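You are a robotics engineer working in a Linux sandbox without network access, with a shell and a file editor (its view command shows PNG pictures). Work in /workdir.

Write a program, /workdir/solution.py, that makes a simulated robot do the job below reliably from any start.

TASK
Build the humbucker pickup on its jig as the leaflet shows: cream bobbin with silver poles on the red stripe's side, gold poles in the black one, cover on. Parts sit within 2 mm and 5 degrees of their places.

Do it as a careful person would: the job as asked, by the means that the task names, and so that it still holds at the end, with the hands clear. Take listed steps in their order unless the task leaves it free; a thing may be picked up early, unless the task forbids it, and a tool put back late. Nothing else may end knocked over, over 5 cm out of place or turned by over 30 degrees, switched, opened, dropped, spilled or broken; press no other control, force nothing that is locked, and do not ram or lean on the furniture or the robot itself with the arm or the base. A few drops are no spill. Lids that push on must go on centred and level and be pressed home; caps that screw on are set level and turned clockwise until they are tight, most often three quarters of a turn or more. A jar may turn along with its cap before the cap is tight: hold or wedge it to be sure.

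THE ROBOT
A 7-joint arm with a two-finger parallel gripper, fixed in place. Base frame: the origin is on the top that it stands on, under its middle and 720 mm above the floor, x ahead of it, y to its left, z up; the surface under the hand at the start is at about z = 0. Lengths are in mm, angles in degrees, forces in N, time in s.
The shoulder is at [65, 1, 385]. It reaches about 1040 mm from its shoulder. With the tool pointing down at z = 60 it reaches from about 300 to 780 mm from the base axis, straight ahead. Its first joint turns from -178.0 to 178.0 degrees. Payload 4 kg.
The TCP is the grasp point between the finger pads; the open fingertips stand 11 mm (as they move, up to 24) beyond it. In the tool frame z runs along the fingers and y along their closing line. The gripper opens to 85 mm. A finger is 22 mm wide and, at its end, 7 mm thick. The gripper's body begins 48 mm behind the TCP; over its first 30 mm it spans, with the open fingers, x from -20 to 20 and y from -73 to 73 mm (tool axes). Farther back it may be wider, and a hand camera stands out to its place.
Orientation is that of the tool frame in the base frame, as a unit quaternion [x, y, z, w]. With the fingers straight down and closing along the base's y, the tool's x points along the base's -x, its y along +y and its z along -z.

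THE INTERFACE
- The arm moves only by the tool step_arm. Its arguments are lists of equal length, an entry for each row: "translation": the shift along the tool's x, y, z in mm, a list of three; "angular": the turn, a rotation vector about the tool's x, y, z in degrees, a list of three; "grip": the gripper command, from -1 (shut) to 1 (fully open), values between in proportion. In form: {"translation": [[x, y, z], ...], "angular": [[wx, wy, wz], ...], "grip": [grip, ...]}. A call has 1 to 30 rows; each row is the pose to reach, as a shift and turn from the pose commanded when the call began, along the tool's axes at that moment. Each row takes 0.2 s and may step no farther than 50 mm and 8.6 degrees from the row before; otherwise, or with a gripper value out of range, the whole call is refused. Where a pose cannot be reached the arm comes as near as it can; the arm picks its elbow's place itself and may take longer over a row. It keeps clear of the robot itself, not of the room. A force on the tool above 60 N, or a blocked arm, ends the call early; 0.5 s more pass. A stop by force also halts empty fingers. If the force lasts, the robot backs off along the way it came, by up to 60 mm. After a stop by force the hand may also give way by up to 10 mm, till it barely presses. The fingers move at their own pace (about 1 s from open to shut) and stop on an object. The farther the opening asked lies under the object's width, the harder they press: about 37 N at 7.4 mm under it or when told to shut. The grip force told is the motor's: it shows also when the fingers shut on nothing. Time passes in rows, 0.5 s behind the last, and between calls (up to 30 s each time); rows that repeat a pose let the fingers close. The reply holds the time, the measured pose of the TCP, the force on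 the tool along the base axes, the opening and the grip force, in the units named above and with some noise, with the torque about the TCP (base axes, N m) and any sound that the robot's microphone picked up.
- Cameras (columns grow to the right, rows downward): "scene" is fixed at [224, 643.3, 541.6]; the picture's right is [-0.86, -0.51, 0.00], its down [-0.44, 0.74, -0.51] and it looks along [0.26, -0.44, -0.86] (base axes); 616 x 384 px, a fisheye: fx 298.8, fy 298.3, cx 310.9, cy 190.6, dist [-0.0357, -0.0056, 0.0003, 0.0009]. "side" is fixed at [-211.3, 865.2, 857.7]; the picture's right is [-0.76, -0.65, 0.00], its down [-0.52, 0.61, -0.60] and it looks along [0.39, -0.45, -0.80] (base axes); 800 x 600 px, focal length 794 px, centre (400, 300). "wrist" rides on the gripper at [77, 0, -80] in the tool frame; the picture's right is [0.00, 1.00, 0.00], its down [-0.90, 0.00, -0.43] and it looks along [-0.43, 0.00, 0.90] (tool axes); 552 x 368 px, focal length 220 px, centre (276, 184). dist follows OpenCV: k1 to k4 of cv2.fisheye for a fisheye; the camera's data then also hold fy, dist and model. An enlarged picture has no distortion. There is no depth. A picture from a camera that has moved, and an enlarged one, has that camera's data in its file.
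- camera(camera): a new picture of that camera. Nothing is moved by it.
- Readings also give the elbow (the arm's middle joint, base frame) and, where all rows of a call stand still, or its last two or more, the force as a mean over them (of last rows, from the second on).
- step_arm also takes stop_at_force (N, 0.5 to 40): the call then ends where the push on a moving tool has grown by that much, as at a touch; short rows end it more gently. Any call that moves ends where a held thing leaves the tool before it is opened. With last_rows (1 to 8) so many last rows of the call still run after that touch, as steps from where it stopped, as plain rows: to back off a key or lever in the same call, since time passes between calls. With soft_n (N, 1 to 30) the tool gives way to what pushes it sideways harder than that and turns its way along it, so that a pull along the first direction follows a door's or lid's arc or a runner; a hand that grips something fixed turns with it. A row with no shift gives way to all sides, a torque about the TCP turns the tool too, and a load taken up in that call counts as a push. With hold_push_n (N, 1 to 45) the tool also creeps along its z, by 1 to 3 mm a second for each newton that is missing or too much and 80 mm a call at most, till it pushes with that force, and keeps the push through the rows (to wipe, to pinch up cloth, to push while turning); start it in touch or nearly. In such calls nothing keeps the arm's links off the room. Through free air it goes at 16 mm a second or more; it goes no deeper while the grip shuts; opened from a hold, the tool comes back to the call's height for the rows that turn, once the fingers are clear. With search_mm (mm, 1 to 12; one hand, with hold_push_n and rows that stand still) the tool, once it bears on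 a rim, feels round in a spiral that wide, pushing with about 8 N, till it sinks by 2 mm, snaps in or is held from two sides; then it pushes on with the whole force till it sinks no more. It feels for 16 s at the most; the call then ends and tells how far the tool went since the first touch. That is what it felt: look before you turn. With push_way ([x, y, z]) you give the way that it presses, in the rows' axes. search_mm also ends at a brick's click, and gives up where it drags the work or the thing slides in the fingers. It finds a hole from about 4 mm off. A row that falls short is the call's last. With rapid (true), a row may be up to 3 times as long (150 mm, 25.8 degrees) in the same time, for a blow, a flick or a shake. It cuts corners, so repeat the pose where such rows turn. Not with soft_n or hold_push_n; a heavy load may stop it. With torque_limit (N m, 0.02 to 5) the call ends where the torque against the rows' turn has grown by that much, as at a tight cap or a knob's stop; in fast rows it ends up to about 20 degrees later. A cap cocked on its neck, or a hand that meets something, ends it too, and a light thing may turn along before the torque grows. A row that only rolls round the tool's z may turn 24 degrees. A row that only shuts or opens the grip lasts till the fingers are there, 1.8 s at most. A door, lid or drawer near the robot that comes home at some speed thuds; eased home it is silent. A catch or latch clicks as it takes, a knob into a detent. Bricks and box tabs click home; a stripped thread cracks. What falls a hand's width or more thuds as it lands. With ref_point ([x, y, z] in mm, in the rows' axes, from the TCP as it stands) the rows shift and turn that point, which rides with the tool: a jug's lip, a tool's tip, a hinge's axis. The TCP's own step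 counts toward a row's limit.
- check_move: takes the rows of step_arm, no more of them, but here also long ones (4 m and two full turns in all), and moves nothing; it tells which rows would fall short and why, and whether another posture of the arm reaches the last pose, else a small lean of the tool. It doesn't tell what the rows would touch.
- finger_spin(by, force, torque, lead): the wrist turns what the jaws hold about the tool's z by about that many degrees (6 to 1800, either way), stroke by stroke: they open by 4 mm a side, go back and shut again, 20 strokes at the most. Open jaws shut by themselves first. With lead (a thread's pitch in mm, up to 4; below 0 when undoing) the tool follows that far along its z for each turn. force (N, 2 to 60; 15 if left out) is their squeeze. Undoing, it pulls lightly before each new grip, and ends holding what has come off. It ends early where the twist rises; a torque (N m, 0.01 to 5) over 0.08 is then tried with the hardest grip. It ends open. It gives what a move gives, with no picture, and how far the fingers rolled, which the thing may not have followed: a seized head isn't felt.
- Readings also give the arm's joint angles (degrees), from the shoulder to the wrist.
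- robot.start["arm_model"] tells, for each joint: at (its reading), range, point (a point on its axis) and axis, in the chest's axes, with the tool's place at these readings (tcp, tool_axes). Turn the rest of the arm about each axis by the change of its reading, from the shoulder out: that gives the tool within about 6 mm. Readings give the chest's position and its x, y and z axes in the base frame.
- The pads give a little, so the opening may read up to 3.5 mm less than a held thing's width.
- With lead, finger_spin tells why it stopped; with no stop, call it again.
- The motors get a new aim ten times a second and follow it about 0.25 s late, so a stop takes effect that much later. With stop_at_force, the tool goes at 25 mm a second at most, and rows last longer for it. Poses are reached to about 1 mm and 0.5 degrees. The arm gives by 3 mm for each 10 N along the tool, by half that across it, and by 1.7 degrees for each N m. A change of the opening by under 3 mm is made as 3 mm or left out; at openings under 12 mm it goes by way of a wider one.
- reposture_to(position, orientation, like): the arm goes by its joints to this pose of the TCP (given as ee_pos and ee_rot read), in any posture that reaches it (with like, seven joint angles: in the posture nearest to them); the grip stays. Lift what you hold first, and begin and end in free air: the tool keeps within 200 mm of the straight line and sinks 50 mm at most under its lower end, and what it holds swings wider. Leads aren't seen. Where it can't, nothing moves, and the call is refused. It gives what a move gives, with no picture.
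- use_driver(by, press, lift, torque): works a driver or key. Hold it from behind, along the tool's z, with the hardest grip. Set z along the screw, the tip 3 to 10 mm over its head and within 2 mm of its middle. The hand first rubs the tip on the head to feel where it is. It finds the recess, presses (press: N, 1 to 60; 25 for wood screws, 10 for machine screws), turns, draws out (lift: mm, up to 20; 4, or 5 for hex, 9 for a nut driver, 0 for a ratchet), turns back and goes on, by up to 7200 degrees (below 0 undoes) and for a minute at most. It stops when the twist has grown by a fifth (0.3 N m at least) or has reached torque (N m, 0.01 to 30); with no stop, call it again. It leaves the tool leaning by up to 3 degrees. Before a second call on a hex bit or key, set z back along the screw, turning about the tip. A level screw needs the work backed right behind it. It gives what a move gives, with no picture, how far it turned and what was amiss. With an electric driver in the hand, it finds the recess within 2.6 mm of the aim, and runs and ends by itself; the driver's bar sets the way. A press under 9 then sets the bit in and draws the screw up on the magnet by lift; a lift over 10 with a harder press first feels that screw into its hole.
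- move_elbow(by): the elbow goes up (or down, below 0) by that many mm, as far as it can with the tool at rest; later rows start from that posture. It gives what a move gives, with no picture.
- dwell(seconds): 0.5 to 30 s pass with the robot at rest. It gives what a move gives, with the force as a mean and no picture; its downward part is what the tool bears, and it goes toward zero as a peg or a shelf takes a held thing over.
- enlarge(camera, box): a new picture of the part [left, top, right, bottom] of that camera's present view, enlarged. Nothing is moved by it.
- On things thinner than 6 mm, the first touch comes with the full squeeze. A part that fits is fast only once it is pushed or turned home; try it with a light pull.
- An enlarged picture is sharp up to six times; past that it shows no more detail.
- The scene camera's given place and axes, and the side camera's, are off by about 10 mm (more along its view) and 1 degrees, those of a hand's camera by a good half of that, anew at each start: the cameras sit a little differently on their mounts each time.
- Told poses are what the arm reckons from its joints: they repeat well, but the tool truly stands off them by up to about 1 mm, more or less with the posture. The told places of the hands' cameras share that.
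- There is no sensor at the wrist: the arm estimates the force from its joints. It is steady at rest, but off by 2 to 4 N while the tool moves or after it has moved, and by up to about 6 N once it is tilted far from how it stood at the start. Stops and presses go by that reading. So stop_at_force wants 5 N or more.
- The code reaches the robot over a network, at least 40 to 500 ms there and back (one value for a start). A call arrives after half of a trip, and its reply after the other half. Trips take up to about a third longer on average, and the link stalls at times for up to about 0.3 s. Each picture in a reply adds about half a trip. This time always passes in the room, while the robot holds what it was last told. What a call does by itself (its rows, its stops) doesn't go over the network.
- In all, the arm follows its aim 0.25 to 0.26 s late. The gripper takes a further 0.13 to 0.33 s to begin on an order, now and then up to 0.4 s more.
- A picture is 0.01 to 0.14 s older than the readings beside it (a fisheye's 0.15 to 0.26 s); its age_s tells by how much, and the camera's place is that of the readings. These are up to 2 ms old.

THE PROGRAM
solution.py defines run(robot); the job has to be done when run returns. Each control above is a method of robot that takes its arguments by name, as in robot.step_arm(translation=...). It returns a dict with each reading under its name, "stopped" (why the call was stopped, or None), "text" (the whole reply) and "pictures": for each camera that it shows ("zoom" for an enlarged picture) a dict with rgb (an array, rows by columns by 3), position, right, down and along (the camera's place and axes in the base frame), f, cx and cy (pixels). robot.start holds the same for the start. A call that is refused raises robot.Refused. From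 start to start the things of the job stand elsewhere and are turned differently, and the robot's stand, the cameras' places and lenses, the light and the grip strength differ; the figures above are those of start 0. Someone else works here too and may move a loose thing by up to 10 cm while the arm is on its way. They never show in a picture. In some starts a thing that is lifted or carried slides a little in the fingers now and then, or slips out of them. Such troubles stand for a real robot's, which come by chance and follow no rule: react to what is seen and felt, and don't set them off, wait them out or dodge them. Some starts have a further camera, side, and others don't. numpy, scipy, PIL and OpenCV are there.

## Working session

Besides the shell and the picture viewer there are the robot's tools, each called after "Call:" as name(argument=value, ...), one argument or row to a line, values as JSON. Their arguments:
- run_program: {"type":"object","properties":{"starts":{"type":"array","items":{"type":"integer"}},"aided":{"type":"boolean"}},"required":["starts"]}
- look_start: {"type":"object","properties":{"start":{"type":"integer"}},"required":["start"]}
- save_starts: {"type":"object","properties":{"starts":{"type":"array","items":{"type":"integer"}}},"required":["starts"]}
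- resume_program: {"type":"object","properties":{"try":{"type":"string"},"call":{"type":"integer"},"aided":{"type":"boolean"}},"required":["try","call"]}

Start 0 reads:
clock: 0.0
ee_pos: [-138.6, 438.4, 259.1]
ee_rot: [0.0, 1.0, 0.0, 0.0]
force: [0.0, 0.0, 0.0]
moment: [0.0, 0.0, 0.0]
grip_width: 85.1
gripper_force: 0.0
joint angles: [95.9, 35.0, -29.1, 91.5, 19.1, 58.5, 49.3]
elbow: [41.1, 238.0, 731.1]
chest position: [-0.1, 0.2, 384.9]
chest axes: [[1.0, -0.0002, 0.0], [0.0002, 1.0, 0.0], [0.0, 0.0, 1.0]]
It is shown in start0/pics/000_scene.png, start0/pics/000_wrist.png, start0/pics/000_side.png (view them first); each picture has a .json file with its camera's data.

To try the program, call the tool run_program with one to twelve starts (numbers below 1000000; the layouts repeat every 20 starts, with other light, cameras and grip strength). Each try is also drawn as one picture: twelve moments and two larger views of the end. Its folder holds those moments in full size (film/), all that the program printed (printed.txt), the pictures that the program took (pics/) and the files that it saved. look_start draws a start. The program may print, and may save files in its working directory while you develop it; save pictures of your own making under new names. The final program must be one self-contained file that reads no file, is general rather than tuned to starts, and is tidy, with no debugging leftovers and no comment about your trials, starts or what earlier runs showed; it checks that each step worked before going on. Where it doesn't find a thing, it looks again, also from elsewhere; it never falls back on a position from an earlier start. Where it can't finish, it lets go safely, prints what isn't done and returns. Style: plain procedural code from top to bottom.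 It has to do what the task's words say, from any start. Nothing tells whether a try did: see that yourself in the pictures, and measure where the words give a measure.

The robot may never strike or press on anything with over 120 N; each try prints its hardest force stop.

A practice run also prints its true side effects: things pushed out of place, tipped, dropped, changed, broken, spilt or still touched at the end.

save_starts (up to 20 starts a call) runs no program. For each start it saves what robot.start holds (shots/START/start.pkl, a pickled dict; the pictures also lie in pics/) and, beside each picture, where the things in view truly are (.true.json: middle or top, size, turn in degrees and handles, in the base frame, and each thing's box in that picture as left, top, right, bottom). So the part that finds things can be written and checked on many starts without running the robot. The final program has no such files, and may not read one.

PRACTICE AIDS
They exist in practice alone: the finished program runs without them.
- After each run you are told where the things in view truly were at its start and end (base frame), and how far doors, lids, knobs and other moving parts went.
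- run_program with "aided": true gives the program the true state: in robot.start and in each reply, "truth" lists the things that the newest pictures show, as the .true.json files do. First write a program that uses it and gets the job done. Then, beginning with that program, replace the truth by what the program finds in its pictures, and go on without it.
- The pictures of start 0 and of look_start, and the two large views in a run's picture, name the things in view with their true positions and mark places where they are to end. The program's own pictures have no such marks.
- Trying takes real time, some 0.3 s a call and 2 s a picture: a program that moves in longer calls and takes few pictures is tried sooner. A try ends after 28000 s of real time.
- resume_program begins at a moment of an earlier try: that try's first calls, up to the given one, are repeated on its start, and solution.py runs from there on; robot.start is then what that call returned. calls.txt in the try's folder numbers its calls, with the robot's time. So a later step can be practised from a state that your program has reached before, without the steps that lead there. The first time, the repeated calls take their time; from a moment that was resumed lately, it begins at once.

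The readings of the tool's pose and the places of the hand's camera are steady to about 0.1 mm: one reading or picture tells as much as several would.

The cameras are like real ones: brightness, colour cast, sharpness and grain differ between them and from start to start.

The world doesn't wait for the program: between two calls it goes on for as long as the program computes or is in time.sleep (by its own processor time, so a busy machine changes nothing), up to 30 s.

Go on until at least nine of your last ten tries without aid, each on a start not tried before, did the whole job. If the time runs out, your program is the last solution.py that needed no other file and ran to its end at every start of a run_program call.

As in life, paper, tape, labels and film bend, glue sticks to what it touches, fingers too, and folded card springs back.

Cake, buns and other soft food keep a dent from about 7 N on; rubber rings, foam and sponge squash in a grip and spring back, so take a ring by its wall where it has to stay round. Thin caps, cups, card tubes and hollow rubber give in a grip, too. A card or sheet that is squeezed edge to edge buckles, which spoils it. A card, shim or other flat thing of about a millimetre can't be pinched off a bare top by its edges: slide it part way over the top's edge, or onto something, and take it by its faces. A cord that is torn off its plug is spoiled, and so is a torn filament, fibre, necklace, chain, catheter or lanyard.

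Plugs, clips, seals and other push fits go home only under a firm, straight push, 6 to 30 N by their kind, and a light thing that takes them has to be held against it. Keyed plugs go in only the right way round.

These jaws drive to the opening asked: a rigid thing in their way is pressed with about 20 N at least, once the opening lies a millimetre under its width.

```bash
cd /workdir; ls -laR . | head -50; for f in start0/pics/*.json; do echo $f; cat $f; echo; done; nproc; free -g; python3 -V; pip list 2>/dev/null
```

```text
.:
total 16
drwxr-xr-x  4 agent agent 4096 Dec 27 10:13 .
drwxr-xr-x 22 root  root  4096 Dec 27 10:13 ..
drwxr-xr-x  2 agent agent 4096 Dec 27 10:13 pics
drwxr-xr-x  3 agent agent 4096 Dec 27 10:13 start0

./pics:
total 8
drwxr-xr-x 2 agent agent 4096 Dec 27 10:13 .
drwxr-xr-x 4 agent agent 4096 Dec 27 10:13 ..

./start0:
total 12
drwxr-xr-x 3 agent agent 4096 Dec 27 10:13 .
drwxr-xr-x 4 agent agent 4096 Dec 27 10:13 ..
drwxr-xr-x 2 agent agent 4096 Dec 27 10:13 pics

./start0/pics:
total 1276
drwxr-xr-x 2 agent agent   4096 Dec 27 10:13 .
drwxr-xr-x 3 agent agent   4096 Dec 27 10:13 ..
-rw-r--r-- 1 agent agent    273 Jan  1  1970 000_scene.json
-rw-r--r-- 1 agent agent 368801 Jan  1  1970 000_scene.png
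-rw-r--r-- 1 agent agent    197 Jan  1  1970 000_side.json
-rw-r--r-- 1 agent agent 647296 Jan  1  1970 000_side.png
-rw-r--r-- 1 agent agent    191 Jan  1  1970 000_wrist.json
-rw-r--r-- 1 agent agent 259211 Jan  1  1970 000_wrist.png
start0/pics/000_scene.json
{"position": [224.0, 643.3, 541.6], "right": [-0.8609, -0.5088, 0.0], "down": [-0.4362, 0.7381, -0.5147], "along": [0.2619, -0.4431, -0.8574], "f": 298.8, "cx": 310.9, "cy": 190.6, "fy": 298.3, "dist": [-0.0357, -0.0056, 0.0003, 0.0009], "model": "fisheye", "age_s": 0.182}
start0/pics/000_side.json
{"position": [-211.3, 865.2, 857.7], "right": [-0.7571, -0.6533, 0.0], "down": [-0.5243, 0.6075, -0.5967], "along": [0.3899, -0.4518, -0.8024], "f": 793.6, "cx": 400.0, "cy": 300.0, "age_s": 0.082}
start0/pics/000_wrist.json
{"position": [-215.4, 438.1, 338.9], "right": [0.0028, 1.0, 0.002], "down": [0.9028, -0.0035, 0.4301], "along": [0.4301, 0.0006, -0.9028], "f": 220.5, "cx": 276.0, "cy": 184.0, "age_s": 0.11}
2
               total        used        free      shared  buff/cache   available
Mem:               3           0           3           0           0           3
Swap:              0           0           0
Python 3.13.15
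```

View /workdir/start0/pics/000_scene.png

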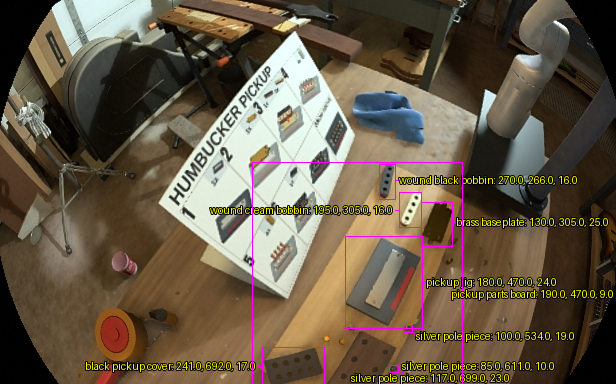

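View /workdir/start0/pics/000_wrist.png

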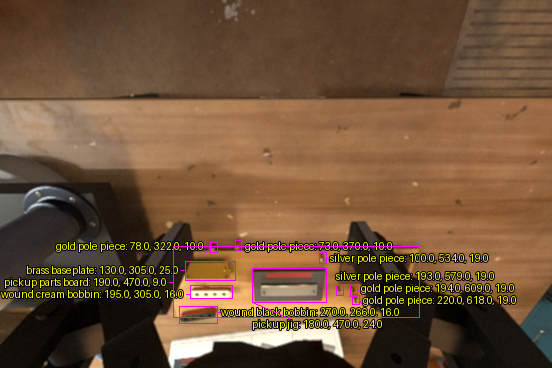

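View /workdir/start0/pics/000_side.png

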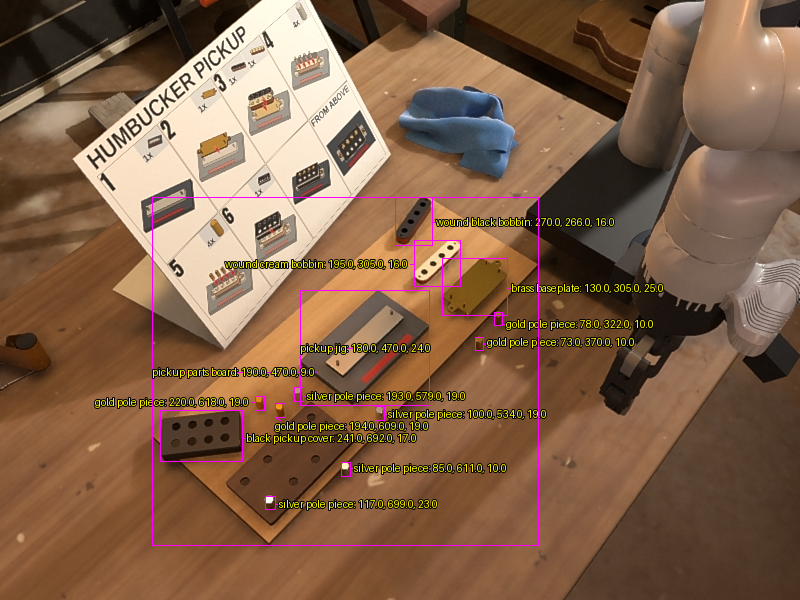

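Call:
save_starts(
  starts=[0,1,2,3,4,5,6,7,8,9,10,11,12,13,14,15,16,17,18,19],
)

```text
shots/0: start.pkl, pics/000_scene.true.json, pics/000_wrist.true.json, pics/000_side.true.json
shots/1: start.pkl, pics/000_scene.true.json, pics/000_wrist.true.json, pics/000_side.true.json
shots/2: start.pkl, pics/000_scene.true.json, pics/000_wrist.true.json, pics/000_side.true.json
shots/3: start.pkl, pics/000_scene.true.json, pics/000_wrist.true.json, pics/000_side.true.json
shots/4: start.pkl, pics/000_scene.true.json, pics/000_wrist.true.json, pics/000_side.true.json
shots/5: start.pkl, pics/000_scene.true.json, pics/000_wrist.true.json, pics/000_side.true.json
shots/6: start.pkl, pics/000_scene.true.json, pics/000_wrist.true.json, pics/000_side.true.json
shots/7: start.pkl, pics/000_scene.true.json, pics/000_wrist.true.json, pics/000_side.true.json
shots/8: start.pkl, pics/000_scene.true.json, pics/000_wrist.true.json, pics/000_side.true.json
shots/9: start.pkl, pics/000_scene.true.json, pics/000_wrist.true.json, pics/000_side.true.json
shots/10: start.pkl, pics/000_scene.true.json, pics/000_wrist.true.json, pics/000_side.true.json
shots/11: start.pkl, pics/000_scene.true.json, pics/000_wrist.true.json, pics/000_side.true.json
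shots/12: start.pkl, pics/000_scene.true.json, pics/000_wrist.true.json, pics/000_side.true.json
shots/13: start.pkl, pics/000_scene.true.json, pics/000_wrist.true.json, pics/000_side.true.json
shots/14: start.pkl, pics/000_scene.true.json, pics/000_wrist.true.json, pics/000_side.true.json
shots/15: start.pkl, pics/000_scene.true.json, pics/000_wrist.true.json, pics/000_side.true.json
shots/16: start.pkl, pics/000_scene.true.json, pics/000_wrist.true.json, pics/000_side.true.json
shots/17: start.pkl, pics/000_scene.true.json, pics/000_wrist.true.json, pics/000_side.true.json
shots/18: start.pkl, pics/000_scene.true.json, pics/000_wrist.true.json, pics/000_side.true.json
shots/19: start.pkl, pics/000_scene.true.json, pics/000_wrist.true.json, pics/000_side.true.json
```

```bash
cd /workdir; ls -R shots | head -40; cat shots/0/pics/*side.true.json; python3 -c "
import pickle
d=pickle.load(open('shots/0/start.pkl','rb'))
for k,v in d.items():
    if k!='pictures': print(k,v)
for k,v in d['pictures'].items(): print(k,{a:(b if a!='rgb' else b.shape) for a,b in v.items()})
import cv2,numpy,scipy;print(cv2.__version__,numpy.__version__,scipy.__version__)
"
```

```text
shots:
0
1
10
11
12
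13
14
15
16
17
18
19
2
3
4
5
6
7
8
9

shots/0:
pics
start.pkl

shots/0/pics:
000_scene.json
000_scene.png
000_scene.true.json
000_side.json
000_side.png
000_side.true.json
000_wrist.json
000_wrist.png
000_wrist.true.json

shots/1:
pics
start.pkl
{"time_s": 0.0, "things": [{"name": "brass baseplate", "centre": [130.0, 305.0, 25.0], "size": [113.0, 46.0, 13.0], "yaw": -90.0, "tilt": 0, "foot_top_z": [18.0, 31.0], "box": [442, 258, 507, 315]}, {"name": "wound cream bobbin", "centre": [195.0, 305.0, 16.0], "size": [86.0, 21.0, 14.0], "yaw": -90.0, "tilt": 0, "foot_top_z": [9.0, 23.0], "box": [414, 240, 460, 286]}, {"name": "wound black bobbin", "centre": [270.0, 266.0, 16.0], "size": [86.0, 21.0, 14.0], "yaw": 102.0, "tilt": 0, "foot_top_z": [9.0, 23.0], "box": [395, 197, 432, 245]}, {"name": "silver pole piece", "centre": [117.0, 699.0, 23.0], "size": [10.0, 10.0, 19.0], "yaw": -90.0, "tilt": 0, "foot_top_z": [13.0, 32.0], "box": [265, 496, 275, 509]}, {"name": "silver pole piece", "centre": [193.0, 579.0, 19.0], "size": [10.0, 10.0, 19.0], "yaw": 45.0, "tilt": 0, "foot_top_z": [9.0, 28.0], "box": [294, 387, 303, 401]}, {"name": "silver pole piece", "centre": [100.0, 534.0, 19.0], "size": [10.0, 10.0, 19.0], "yaw": 59.0, "tilt": 0, "foot_top_z": [9.0, 28.0], "box": [375, 406, 384, 420]}, {"name": "silver pole piece", "centre": [85.0, 611.0, 10.0], "size": [10.0, 10.0, 19.0], "yaw": 101.0, "tilt": 0, "foot_top_z": [0.0, 19.0], "box": [341, 462, 350, 476]}, {"name": "gold pole piece", "centre": [194.0, 609.0, 19.0], "size": [10.0, 10.0, 19.0], "yaw": 103.0, "tilt": 0, "foot_top_z": [9.0, 28.0], "box": [275, 403, 285, 417]}, {"name": "gold pole piece", "centre": [220.0, 618.0, 19.0], "size": [10.0, 10.0, 19.0], "yaw": 8.0, "tilt": 0, "foot_top_z": [9.0, 28.0], "box": [255, 396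, 264, 410]}, {"name": "gold pole piece", "centre": [73.0, 370.0, 10.0], "size": [10.0, 10.0, 19.0], "yaw": -168.0, "tilt": 0, "foot_top_z": [0.0, 19.0], "box": [475, 337, 483, 350]}, {"name": "gold pole piece", "centre": [78.0, 322.0, 10.0], "size": [10.0, 10.0, 19.0], "yaw": 28.0, "tilt": 0, "foot_top_z": [0.0, 19.0], "box": [494, 312, 502, 325]}, {"name": "black pickup cover", "centre": [241.0, 692.0, 17.0], "size": [91.0, 48.0, 16.0], "yaw": -132.0, "tilt": 0, "foot_top_z": [9.0, 25.0], "box": [160, 410, 242, 461]}, {"name": "pickup jig", "centre": [180.0, 470.0, 24.0], "size": [150.0, 90.0, 29.0], "yaw": -90.0, "tilt": 0, "foot_top_z": [9.0, 38.0], "box": [300, 290, 429, 405]}, {"name": "pickup parts board", "centre": [190.0, 470.0, 9.0], "size": [520.0, 200.0, 18.0], "yaw": -90.0, "tilt": 0, "foot_top_z": [0.0, 18.0], "box": [152, 197, 538, 545]}]}stopped None
text clock: 0.0
ee_pos: [-138.6, 438.4, 259.1]
ee_rot: [0.0, 1.0, 0.0, 0.0]
force: [0.0, 0.0, 0.0]
moment: [0.0, 0.0, 0.0]
grip_width: 85.1
gripper_force: 0.0
joint angles: [95.9, 35.0, -29.1, 91.5, 19.1, 58.5, 49.3]
elbow: [41.1, 238.0, 731.1]
chest position: [-0.1, 0.2, 384.9]
chest axes: [[1.0, -0.0002, 0.0], [0.0002, 1.0, 0.0], [0.0, 0.0, 1.0]]
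clock 0.0
ee_pos [-138.6, 438.4, 259.1]
ee_rot [0.0, 1.0, 0.0, 0.0]
force [0.0, 0.0, 0.0]
moment [0.0, 0.0, 0.0]
grip_width 85.1
gripper_force 0.0
joint angles [95.9, 35.0, -29.1, 91.5, 19.1, 58.5, 49.3]
elbow [41.1, 238.0, 731.1]
chest position [-0.1, 0.2, 384.9]
chest axes [[1.0, -0.0002, 0.0], [0.0002, 1.0, 0.0], [0.0, 0.0, 1.0]]
arm_model {'at': [95.94, 35.03, -29.08, 91.47, 19.11, 58.52, 49.33], 'range': [[-175.0, 175.0], [-126.0, 126.0], [-175.0, 175.0], [2.0, 145.0], [-175.0, 175.0], [-117.0, 117.0], [-175.0, 175.0]], 'point': [[60.0, 0.0, -128.3], [65.3, 0.6, 0.0], [59.2, 121.3, 172.3], [41.4, 238.3, 346.4], [-79.7, 370.0, 239.3], [-138.7, 438.4, 183.9], [-138.8, 438.3, 16.5]], 'axis': [[0.0, 0.0, 1.0], [-0.9946, -0.1034, 0.0], [0.0594, -0.5709, -0.8189], [-0.8281, -0.4863, 0.279], [0.5557, -0.6467, 0.5224], [-0.7584, -0.6518, -0.0002], [-0.0003, 0.0001, 1.0]], 'slides': [False, False, False, False, False, False, False], 'tcp': [-138.7, 438.3, -125.6], 'tool_axes': [[-1.0, -0.0002, -0.0003], [-0.0002, 1.0, -0.0001], [0.0003, -0.0001, -1.0]]}
scene {'position': array([224. , 643.3, 541.6]), 'right': array([-0.8609, -0.5088,  0.    ]), 'down': array([-0.4362,  0.7381, -0.5147]), 'along': array([ 0.2619, -0.4431, -0.8574]), 'f': 298.8, 'cx': 310.9, 'cy': 190.6, 'fy': 298.3, 'dist': array([-0.0357, -0.0056,  0.0003,  0.0009]), 'model': 'fisheye', 'age_s': 0.182, 'rgb': (384, 616, 3)}
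wrist {'position': array([-215.4,  438.1,  338.9]), 'right': array([0.0028, 1.    , 0.002 ]), 'down': array([ 0.9028, -0.0035,  0.4301]), 'along': array([ 4.301e-01,  6.000e-04, -9.028e-01]), 'f': 220.5, 'cx': 276.0, 'cy': 184.0, 'age_s': 0.11, 'rgb': (368, 552, 3)}
side {'position': array([-211.3,  865.2,  857.7]), 'right': array([-0.7571, -0.6533,  0.    ]), 'down': array([-0.5243,  0.6075, -0.5967]), 'along': array([ 0.3899, -0.4518, -0.8024]), 'f': 793.6, 'cx': 400.0, 'cy': 300.0, 'age_s': 0.082, 'rgb': (600, 800, 3)}
4.12.0 2.3.5 1.16.1
```

```bash
cd /workdir; cat > lay.py <<'E'
import pickle,json,numpy as np
for s in range(20):
    d=pickle.load(open(f'shots/{s}/start.pkl','rb'))
    th={}
    for c in d['pictures']:
        for t in json.load(open(f'shots/{s}/pics/000_{c}.true.json'))['things']:
            th[(t['name'],tuple(t['centre']))]=t
    print('---',s,d['ee_pos'],d['ee_rot'],list(d['pictures']),d['pictures']['scene']['position'],d['chest position'],round(d['pictures']['wrist']['f']))
    if s<3 or True:
      print('  '+' | '.join(f"{t['name'].replace('wound ','').replace(' pole piece','').replace('pickup ','')} {[int(x) for x in t['centre']]} {int(t['yaw'])}"+(f" T{t['tilt']}" if t['tilt'] else '') for k,t in sorted(th.items())))
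E
python3 lay.py
python3 -c "
from PIL import Image
ims=[Image.open(f'shots/{s}/pics/000_side.png').resize((500,375)) for s in range(20)]
for k in range(2):
    M=Image.new('RGB',(2000,1125))
    for i,im in enumerate(ims[k*12:k*12+12]): M.paste(im,((i%4)*500,(i//4)*375))
    M.save(f'pics/m_side{k}.png')
"
```

```text
--- 0 [-138.6, 438.4, 259.1] [0.0, 1.0, 0.0, 0.0] ['scene', 'wrist', 'side'] [224.  643.3 541.6] [-0.1, 0.2, 384.9] 220
  black cover [241, 692, 17] -132 | brass baseplate [130, 305, 25] -90 | gold [73, 370, 10] -168 | gold [78, 322, 10] 28 | gold [194, 609, 19] 103 | gold [220, 618, 19] 8 | jig [180, 470, 24] -90 | parts board [190, 470, 9] -90 | silver [85, 611, 10] 101 | silver [100, 534, 19] 59 | silver [117, 699, 23] -90 | silver [193, 579, 19] 45 | black bobbin [270, 266, 16] 102 | cream bobbin [195, 305, 16] -90
--- 1 [442.1, 296.3, 357.6] [-0.001, 1.0, 0.0, 0.0] ['scene', 'wrist', 'side'] [  58.2 -646.6  702.4] [0.1, 0.1, 384.8] 220
  black cover [233, 279, 17] 65 | brass baseplate [541, 371, 25] 45 | gold [160, 189, 19] 27 | gold [300, 230, 19] -81 | gold [322, 134, 23] 45 | gold [421, 198, 19] 179 | jig [389, 290, 24] 45 | leaflet [171, 457, 133] 50 | parts board [382, 297, 9] 45 | silver [314, 78, 10] 106 | silver [337, 8, 10] -150 | silver [434, 233, 19] -113 | silver [541, 255, 10] -24 | black bobbin [443, 433, 16] 166 | cream bobbin [562, 467, 16] 133
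--- 2 [502.3, -207.5, 292.7] [0.0, 1.0, 0.0, 0.001] ['scene', 'wrist', 'side'] [  48.1 -498.9  699.6] [0.0, 0.1, 384.7] 220
  black cover [218, -619, 17] -31 | brass baseplate [18, -272, 25] 135 | gold [187, -535, 19] -150 | gold [209, -441, 19] -95 | gold [255, -491, 23] 135 | gold [308, -494, 10] -146 | silver [136, -314, 10] 113 | silver [162, -545, 19] 158 | silver [250, -428, 10] 48 | silver [353, -496, 10] -163 | black bobbin [-126, -337, 16] 176 | cream bobbin [-28, -318, 16] 135
--- 3 [-224.1, 358.2, 350.0] [0.001, 1.0, 0.001, 0.0] ['scene', 'wrist', 'side'] [219.8 503.  699.7] [-0.0, -0.1, 385.0] 220
  black cover [195, 595, 17] -90 | brass baseplate [80, 255, 25] -90 | gold [-16, 328, 10] -81 | gold [58, 499, 19] -61 | gold [67, 613, 23] -90 | gold [156, 529, 19] 75 | silver [60, 408, 19] -40 | silver [67, 649, 23] -90 | silver [117, 515, 19] 119 | silver [138, 645, 19] 169 | black bobbin [225, 487, 16] 93 | cream bobbin [165, 226, 16] 31
--- 4 [457.9, -41.9, 262.3] [0.0, 1.0, 0.0, 0.0] ['scene', 'wrist', 'side'] [217.4 497.8 699.8] [-0.1, -0.1, 384.8] 220Traceback (most recent call last):
  File "/workdir/lay.py", line 10, in <module>
    print('  '+' | '.join(f"{t['name'].replace('wound ','').replace(' pole piece','').replace('pickup ','')} {[int(x) for x in t['centre']]} {int(t['yaw'])}"+(f" T{t['tilt']}" if t['tilt'] else '') for k,t in sorted(th.items())))
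               ~~~~~~~~~~^^^^^^^^^^^^^^^^^^^^^^^^^^^^^^^^^^^^^^^^^^^^^^^^^^^^^^^^^^^^^^^^^^^^^^^^^^^^^^^^^^^^^^^^^^^^^^^^^^^^^^^^^^^^^^^^^^^^^^^^^^^^^^^^^^^^^^^^^^^^^^^^^^^^^^^^^^^^^^^^^^^^^^^^^^^^^^^^^^^^^^^^^^^^^^^^^^^^^^^^^^^
  File "/workdir/lay.py", line 10, in <genexpr>
    print('  '+' | '.join(f"{t['name'].replace('wound ','').replace(' pole piece','').replace('pickup ','')} {[int(x) for x in t['centre']]} {int(t['yaw'])}"+(f" T{t['tilt']}" if t['tilt'] else '') for k,t in sorted(th.items())))
                                                                                                                                                  ~^^^^^^^
KeyError: 'yaw'
```

View /workdir/pics/m_side0.png

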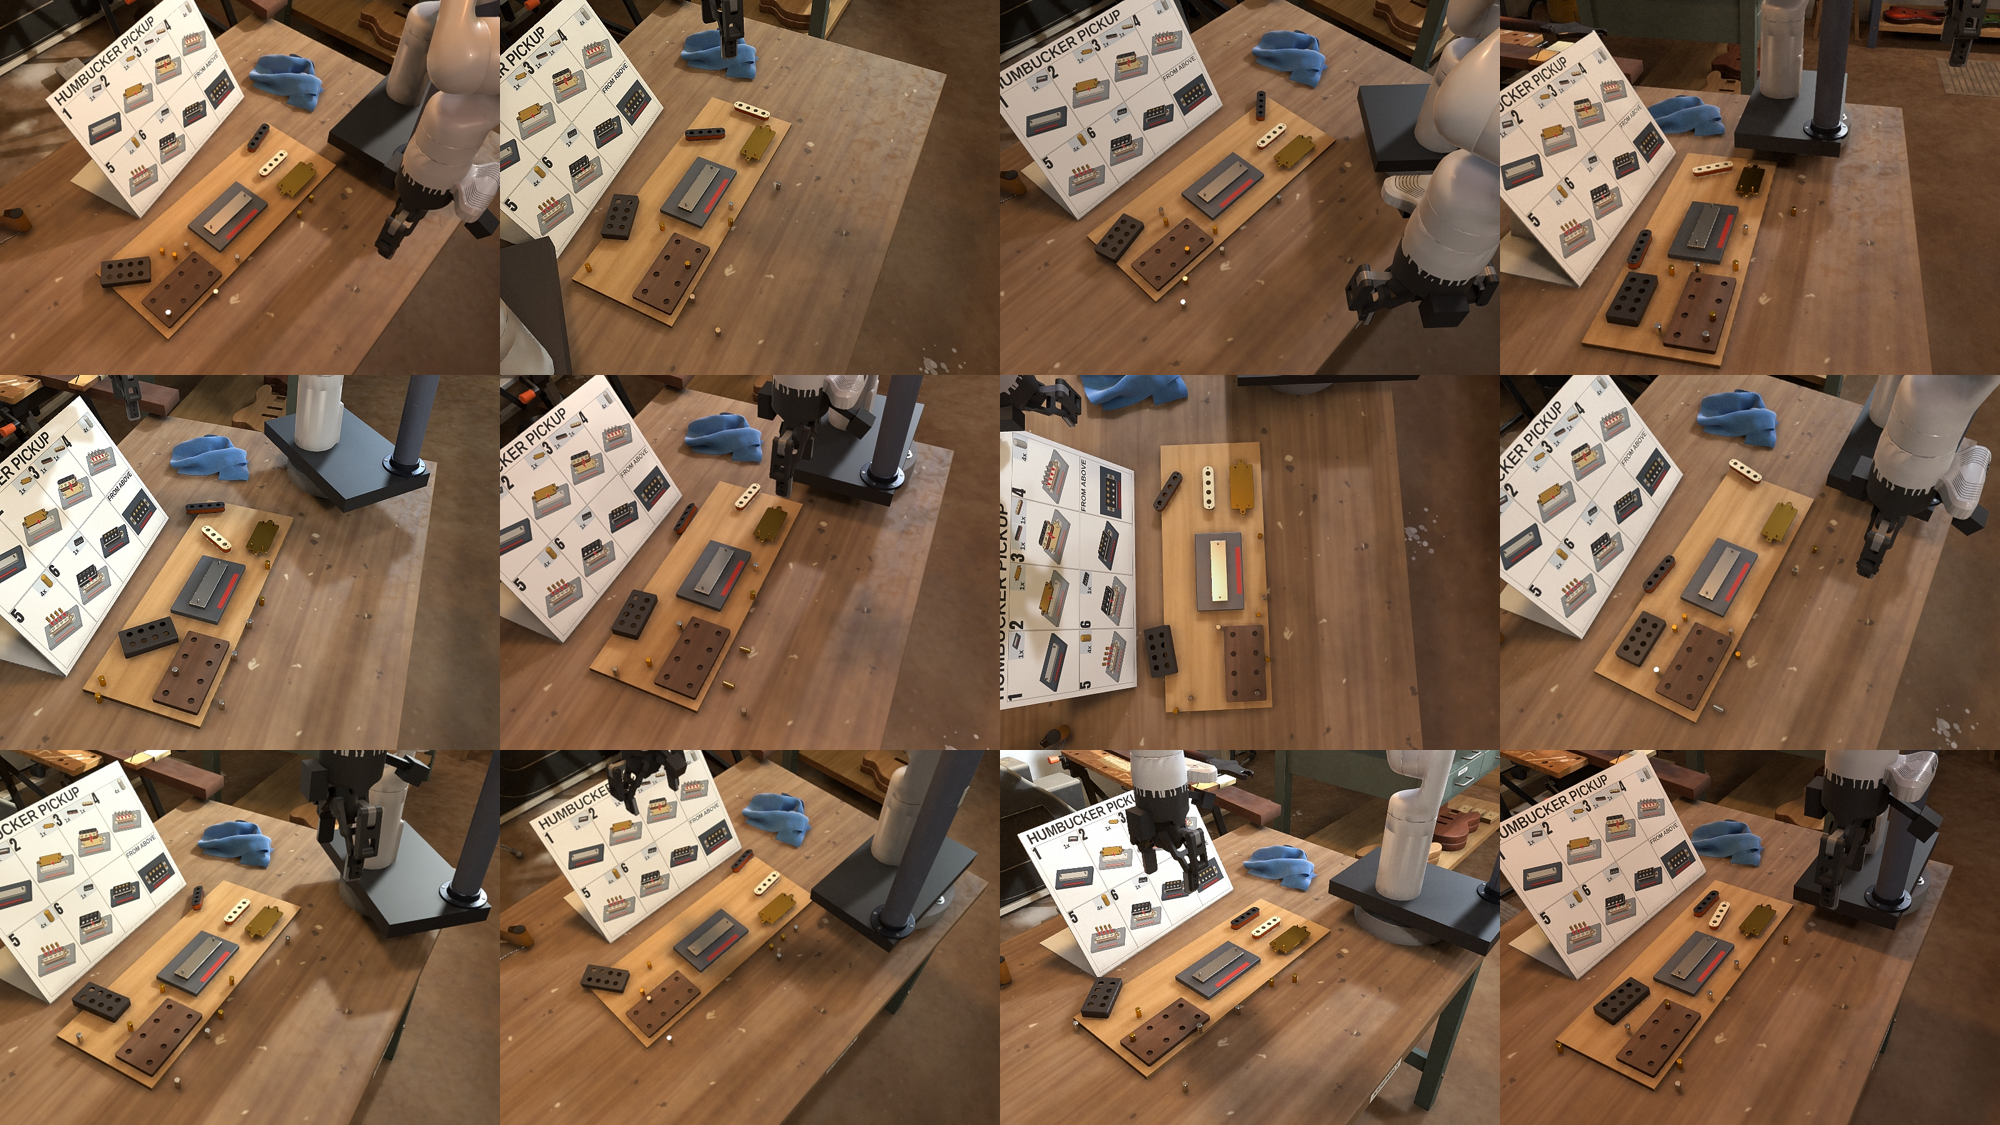

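```bash
cd /workdir; cat > lay.py <<'E'
import pickle,json,numpy as np
for s in range(20):
    d=pickle.load(open(f'shots/{s}/start.pkl','rb'))
    th={}
    for c in d['pictures']:
        for t in json.load(open(f'shots/{s}/pics/000_{c}.true.json'))['things']:
            th[(t['name'],tuple(t['centre']))]=t
    J=[t for t in th.values() if 'jig' in t['name']]
    print('---',s,d['ee_pos'],len(d['pictures']),'scene',d['pictures']['scene']['position'],'jig',[(j['centre'],j['yaw']) for j in J])
    if not J: continue
    J=J[0];a=np.radians(J['yaw']);R=np.array([[np.cos(a),np.sin(a),0],[-np.sin(a),np.cos(a),0],[0,0,1]]);o=np.array(J['centre'][:2]+[0])
    out=[]
    for k,t in sorted(th.items()):
        if 'jig' in t['name'] or 'board' in t['name']: continue
        n=t['name'].replace('wound ','').replace(' pole piece','').replace('pickup ','').replace('black cover','cov').replace('brass baseplate','base').replace(' bobbin','')
        p=R@(np.array(t['centre'])-o)
        ex={k:v for k,v in t.items() if k not in('name','centre','size','yaw','tilt','foot_top_z','box')}
        out.append(f"{n} {p[0]:.0f},{p[1]:.0f},{p[2]:.0f}"+(f" y{(t['yaw']-J['yaw']+180)%360-180:.0f}" if 'yaw' in t and 'pole' not in t['name'] else '')+(f" T{t['tilt']}" if t.get('tilt') else '')+(str(ex) if ex else ''))
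    print('  '+' | '.join(out)); print('   robot at',(R@-o).round())
E
python3 lay.py; grep -ho '"name": "leaflet[^}]*' shots/*/pics/*true.json | head -3
```

```text
--- 0 [-138.6, 438.4, 259.1] 3 scene [224.  643.3 541.6] jig [([180.0, 470.0, 24.0], -90.0)]
  cov -222,61,17 y-42 | base 165,-50,25 y0 | gold 100,-107,10 | gold 148,-102,10 | gold -139,14,19 | gold -148,40,19 | silver -141,-95,10 | silver -64,-80,19 | silver -229,-63,23 | silver -109,13,19 | black 204,90,16 y-168 | cream 165,15,16 y0
   robot at [ 470. -180.    0.]
--- 1 [442.1, 296.3, 357.6] 3 scene [  58.2 -646.6  702.4] jig [([389.0, 290.0, 24.0], 45.0)]
  cov -118,103,17 y20 | base 165,-50,25 y0 | gold -233,91,19 | gold -105,21,19 | gold -158,-63,23 | gold -42,-88,19 | leaflet -36,272,133 y5 | silver -203,-97,10 | silver -236,-163,10 | silver -8,-72,19 | silver 83,-132,10 | black 139,63,16 y121 | cream 247,3,16 y88
   robot at [-480.   70.    0.]
--- 2 [502.3, -207.5, 292.7] 3 scene [  48.1 -498.9  699.6] jig []
--- 3 [-224.1, 358.2, 350.0] 3 scene [219.8 503.  699.7] jig []
--- 4 [457.9, -41.9, 262.3] 3 scene [217.4 497.8 699.8] jig [([424.0, 240.0, 24.0], -135.0)]
  cov -140,54,17 y132 | blue flannel 420,150,17{'corners': [[307.0, -261.0, 12.0], [349.0, -176.0, 16.0], [202.0, -54.0, 3.0], [181.0, -247.0, 7.0]], 'top_z': 50.0, 'own_corners': [[264.0, -91.0, 1.0], [161.0, -131.0, 2.0], [181.0, -247.0, 7.0], [342.0, -159.0, 3.0]], 'lies_open': 0.3} | base 165,-50,25 y0 | gold 90,-84,19 | gold 4,-100,10 | gold -243,81,19 | gold -267,76,10 | leaflet -41,253,133 y3 | silver -54,-96,10 | silver -125,-95,10 | silver -216,-107,10 | silver -194,-21,23 | black 218,98,16 y116 | cream 129,37,16 y58
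   robot at [ 470. -130.    0.]
--- 5 [45.0, 457.2, 297.6] 3 scene [ 407.1 -637.3  710.8] jig [([180.0, 470.0, 24.0], -90.0)]
  cov -140,91,17 y6 | base 165,-50,25 y0 | gold -197,-116,5 T90 | gold -125,-115,5 T90 | gold -21,-86,19 | gold -217,19,19 | silver -233,-158,10 | silver 43,-66,19 | silver -133,6,19 | silver -252,61,19 | black 117,123,11 y4 T31 | cream 225,26,16 y-8
   robot at [ 470. -180.    0.]
--- 6 [265.7, -424.0, 274.5] 3 scene [228.  646.6 702.2] jig [([470.0, -180.0, 24.0], 180.0)]
  cov -146,115,16 y9 T15 | blue flannel 421,150,17{'corners': [[32.0, -452.0, 12.0], [122.0, -421.0, 16.0], [105.0, -231.0, 3.0], [-47.0, -353.0, 7.0]], 'top_z': 50.0, 'own_corners': [[122.0, -300.0, 1.0], [22.0, -256.0, 2.0], [-47.0, -353.0, 7.0], [129.0, -404.0, 3.0]], 'lies_open': 0.3} | base 165,-50,25 y0 | gold 65,-81,19 | gold -86,-71,19 | gold -170,-84,19 | gold -255,89,19 | leaflet -0,260,133 y0 | silver -54,-84,19 | silver -106,5,19 | silver -229,-63,23 | silver -234,61,19 | black 162,95,16 y147 | cream 165,15,16 y0
   robot at [ 470. -180.    0.]
--- 7 [-19.6, 479.0, 300.2] 3 scene [ 407.1 -492.4  703.6] jig [([230.0, 470.0, 24.0], -90.0)]
  cov -175,65,17 y0 | base 165,-50,25 y0 | gold 139,-138,10 | gold -127,-101,10 | gold -107,16,19 | gold -134,21,19 | silver 74,-123,10 | silver -222,-112,5 T90 | silver -95,-72,19 | silver -215,8,19 | black -47,106,16 y174 | cream 258,73,16 y-105
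   robot at [ 470. -230.    0.]
--- 8 [293.9, 321.9, 343.6] 3 scene [  50.4 -487.4  706.3] jig [([460.0, 134.0, 24.0], -135.0)]
  cov -170,88,17 y-87 | base 165,-50,25 y0 | gold -14,-82,19 | gold -86,-103,10 | gold -93,16,19 | gold -190,8,19 | silver 146,-115,10 | silver -131,-107,10 | silver -233,-120,10 | silver -249,64,19 | black 168,117,14 y31 T15 | cream 165,15,16 y0
   robot at [ 420. -231.    0.]
--- 9 [356.7, 410.1, 331.3] 3 scene [ 396.1 -639.1  544.8] jig [([230.0, 420.0, 24.0], -90.0)]
  cov -224,89,17 y123 | base 165,-50,25 y0 | gold 116,-111,10 | gold 79,-109,10 | gold -191,6,19 | gold -139,47,19 | leaflet 52,258,133 y-1 | silver 71,-139,10 | silver 155,-116,10 | silver -218,-110,10 | silver -193,-21,23 | black 223,119,13 y-167 T21 | cream 205,19,16 y-175
   robot at [ 420. -230.    0.]
--- 10 [517.0, -178.2, 266.6] 3 scene [ 410.3 -491.1  548. ] jig [([420.0, -180.0, 24.0], 180.0)]
  cov -198,105,17 y-144 | base 165,-50,25 y0 | gold 79,-126,10 | gold 40,-100,10 | gold -182,22,19 | gold -229,-21,23 | leaflet 40,277,133 y3 | silver -57,-101,10 | silver -139,-87,19 | silver -234,-150,10 | silver -269,86,10 | black 165,75,16 y0 | cream 165,15,16 y0
   robot at [ 420. -180.    0.]
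--- 11 [-44.3, 470.0, 327.1] 3 scene [ 57.3 648.2 541.5] jig [([230.0, 420.0, 24.0], -90.0)]
  cov -144,60,17 y172 | base 165,-50,25 y0 | gold 144,-124,10 | gold -204,-100,10 | gold -121,-21,23 | gold -270,90,10 | silver -239,-120,10 | silver 27,-75,19 | silver -63,-71,19 | silver -191,11,19 | black 165,75,16 y0 | cream 141,28,16 y10
   robot at [ 420. -230.    0.]
--- 12 [497.9, -54.3, 301.6] 3 scene [401.1 635.  553.6] jig [([424.0, 240.0, 24.0], -135.0)]
  cov -129,97,17 y-20 | blue flannel 420,150,17{'corners': [[307.0, -261.0, 12.0], [349.0, -176.0, 16.0], [202.0, -54.0, 3.0], [181.0, -247.0, 7.0]], 'top_z': 50.0, 'own_corners': [[264.0, -91.0, 1.0], [161.0, -131.0, 2.0], [181.0, -247.0, 7.0], [342.0, -159.0, 3.0]], 'lies_open': 0.3} | base 165,-50,25 y0 | gold 107,-109,10 | gold -85,-100,10 | gold -194,-64,23 | gold -235,136,5 T90 | leaflet 35,268,133 y4 | silver 78,-159,10 | silver 11,-71,19 | silver -230,-63,23 | silver -147,27,19 | black 201,81,16 y30 | cream 165,15,16 y0
   robot at [ 470. -130.    0.]
--- 13 [491.2, -234.0, 299.8] 3 scene [392.9 486.7 553.5] jig [([480.0, -70.0, 24.0], 0.0)]
  cov -175,65,17 y0 | base 165,-50,25 y0 | gold -256,72,19 | gold -229,-21,23 | gold -88,-75,19 | gold -7,-67,19 | silver -223,-159,10 | silver -206,16,19 | silver -157,-21,23 | silver 151,-114,10 | black 121,97,16 y-172 | cream 227,67,16 y-31
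   robot at [-480.   70.    0.]
--- 14 [-55.1, -421.3, 295.0] 3 scene [ 223.6 -494.4  700.9] jig [([205.0, -389.0, 24.0], 135.0)]
  cov -136,73,17 y-96 | blue flannel 421,150,17{'corners': [[-297.0, -272.0, 12.0], [-211.0, -313.0, 16.0], [-90.0, -167.0, 3.0], [-283.0, -145.0, 7.0]], 'top_z': 50.0, 'own_corners': [[-126.0, -228.0, 1.0], [-166.0, -126.0, 2.0], [-283.0, -145.0, 7.0], [-194.0, -306.0, 3.0]], 'lies_open': 0.3} | base 165,-50,25 y0 | gold 158,-112,10 | gold 109,-100,10 | gold -238,65,19 | gold -175,-96,10 | leaflet 114,257,133 y-1 | silver -99,-55,19 | silver -191,28,19 | silver -97,-103,10 | silver -240,-100,10 | black 69,84,16 y-179 | cream 231,70,16 y71
   robot at [ 420. -130.    0.]
--- 15 [-175.6, -425.0, 308.8] 3 scene [  49.6 -492.4  701.5] jig [([99.0, -424.0, 24.0], 135.0)]
  cov -66,98,17 y159 | blue flannel 421,151,17{'corners': [[-403.0, -307.0, 12.0], [-317.0, -348.0, 16.0], [-196.0, -202.0, 3.0], [-389.0, -181.0, 7.0]], 'top_z': 50.0, 'own_corners': [[-232.0, -264.0, 1.0], [-272.0, -161.0, 2.0], [-389.0, -181.0, 7.0], [-300.0, -342.0, 3.0]], 'lies_open': 0.3} | base 165,-50,25 y0 | gold 69,-114,10 | gold 89,-161,10 | gold -275,70,5 T90 | gold -229,-21,23 | leaflet 15,267,133 y4 | silver 117,-5,19 | silver 52,-85,19 | silver -203,-98,9 T126 | silver -217,-124,10 | black 189,59,16 y73 | cream 256,64,16 y-116
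   robot at [ 370. -230.    0.]
--- 16 [201.4, 396.4, 304.4] 3 scene [ 409.4 -640.9  707. ] jig [([180.0, 470.0, 24.0], -90.0)]
  cov -155,95,17 y133 | base 165,-50,25 y0 | gold -107,-107,10 | gold 28,-89,19 | gold -193,-63,23 | gold -186,10,19 | leaflet 24,276,133 y1 | silver -236,-158,10 | silver -148,-96,10 | silver 66,-82,19 | silver -108,21,19 | black 2,97,16 y30 | cream 134,18,16 y-23
   robot at [ 470. -180.    0.]
--- 17 [310.0, -339.4, 355.0] 3 scene [213.8 488.1 707.7] jig []
--- 18 [121.6, 443.4, 323.0] 3 scene [392.8 638.1 548.8] jig [([230.0, 470.0, 24.0], -90.0)]
  cov -115,100,17 y92 | base 165,-50,25 y0 | gold 84,-162,10 | gold -9,-101,5 T90 | gold -229,-21,23 | gold -121,29,19 | leaflet 15,260,133 y0 | silver 115,-116,10 | silver 40,-78,19 | silver -229,-63,23 | silver -150,14,19 | black 150,88,16 y87 | cream 240,75,16 y-65
   robot at [ 470. -230.    0.]
--- 19 [112.9, -531.9, 261.4] 3 scene [406.  490.2 704.7] jig [([134.0, -389.0, 24.0], 135.0)]
  cov 38,109,17 y25 | base 165,-50,25 y0 | gold 76,-137,10 | gold -165,49,19 | gold -68,-100,10 | gold -256,52,19 | leaflet 26,271,133 y-2 | silver 71,-102,5 T90 | silver -33,-108,10 | silver -196,5,19 | silver -233,-161,10 | black 208,113,15 y28 T19 | cream 165,15,16 y0
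   robot at [ 370. -180.    0.]
```

View /workdir/pics/m_side1.png

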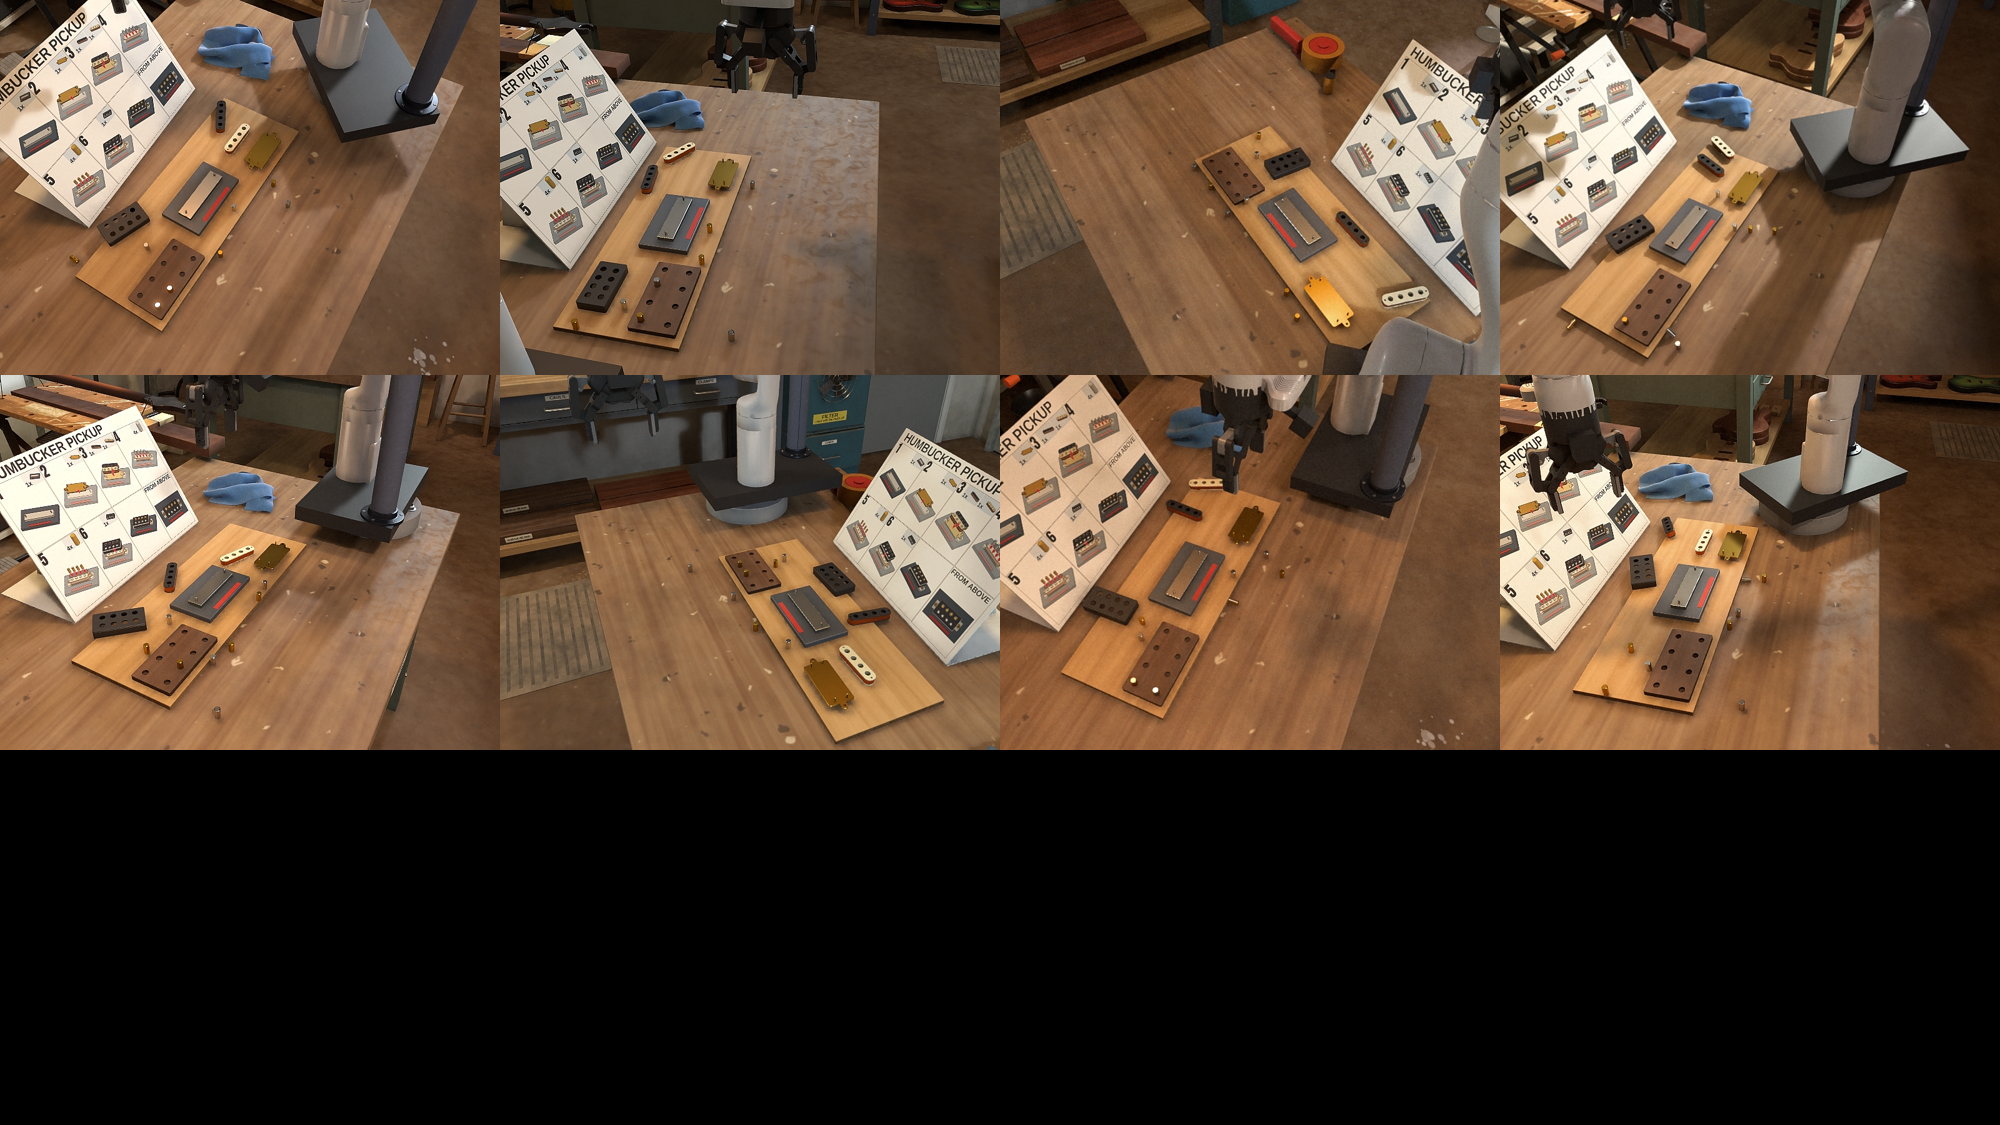

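```bash
cd /workdir; cat > solution.py <<'E'
import numpy as np, pickle
from scipy.spatial.transform import Rotation as Rot
def run(robot):
    print(robot.start['truth'])
    for box in ([70,0,400,350],[70,110,250,260],[190,20,340,170],[180,180,330,330],[270,100,400,230],[300,290,430,405],[390,190,520,320],[150,380,360,530]):
        r=robot.enlarge(camera='side',box=box)
        p=r['pictures']['zoom']
        print({a:(b if a!='rgb' else b.shape) for a,b in p.items()}, r['clock'] if 'clock' in r else r.keys())
    print(r['text'])
    r=robot.enlarge(camera='wrist',box=[240,250,332,311])
    p=r['pictures']['zoom']
    print({a:(b if a!='rgb' else b.shape) for a,b in p.items()})
    r=robot.enlarge(camera='wrist',box=[240,230,332,322])
    p=r['pictures']['zoom']
    print({a:(b if a!='rgb' else b.shape) for a,b in p.items()})
    r=robot.enlarge(camera='wrist',box=[0,0,552,368])
    p=r['pictures']['zoom']
    print({a:(b if a!='rgb' else b.shape) for a,b in p.items()})
    r=robot.enlarge(camera='scene',box=[300,150,500,384])
    p=r['pictures']['zoom']
    print({a:(b if a!='rgb' else b.shape) for a,b in p.items()})
    r=robot.step_arm(translation=[[0,0,-10]],angular=[[0,0,0]],grip=[1])
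    print(r['text'],r.keys(),r['pictures'].keys())
    r=robot.check_move(translation=[[0,0,-10],[1000,0,0]],angular=[[0,0,0]]*2,grip=[1]*2)
    print(r)
E
```

```text
(no output)
```

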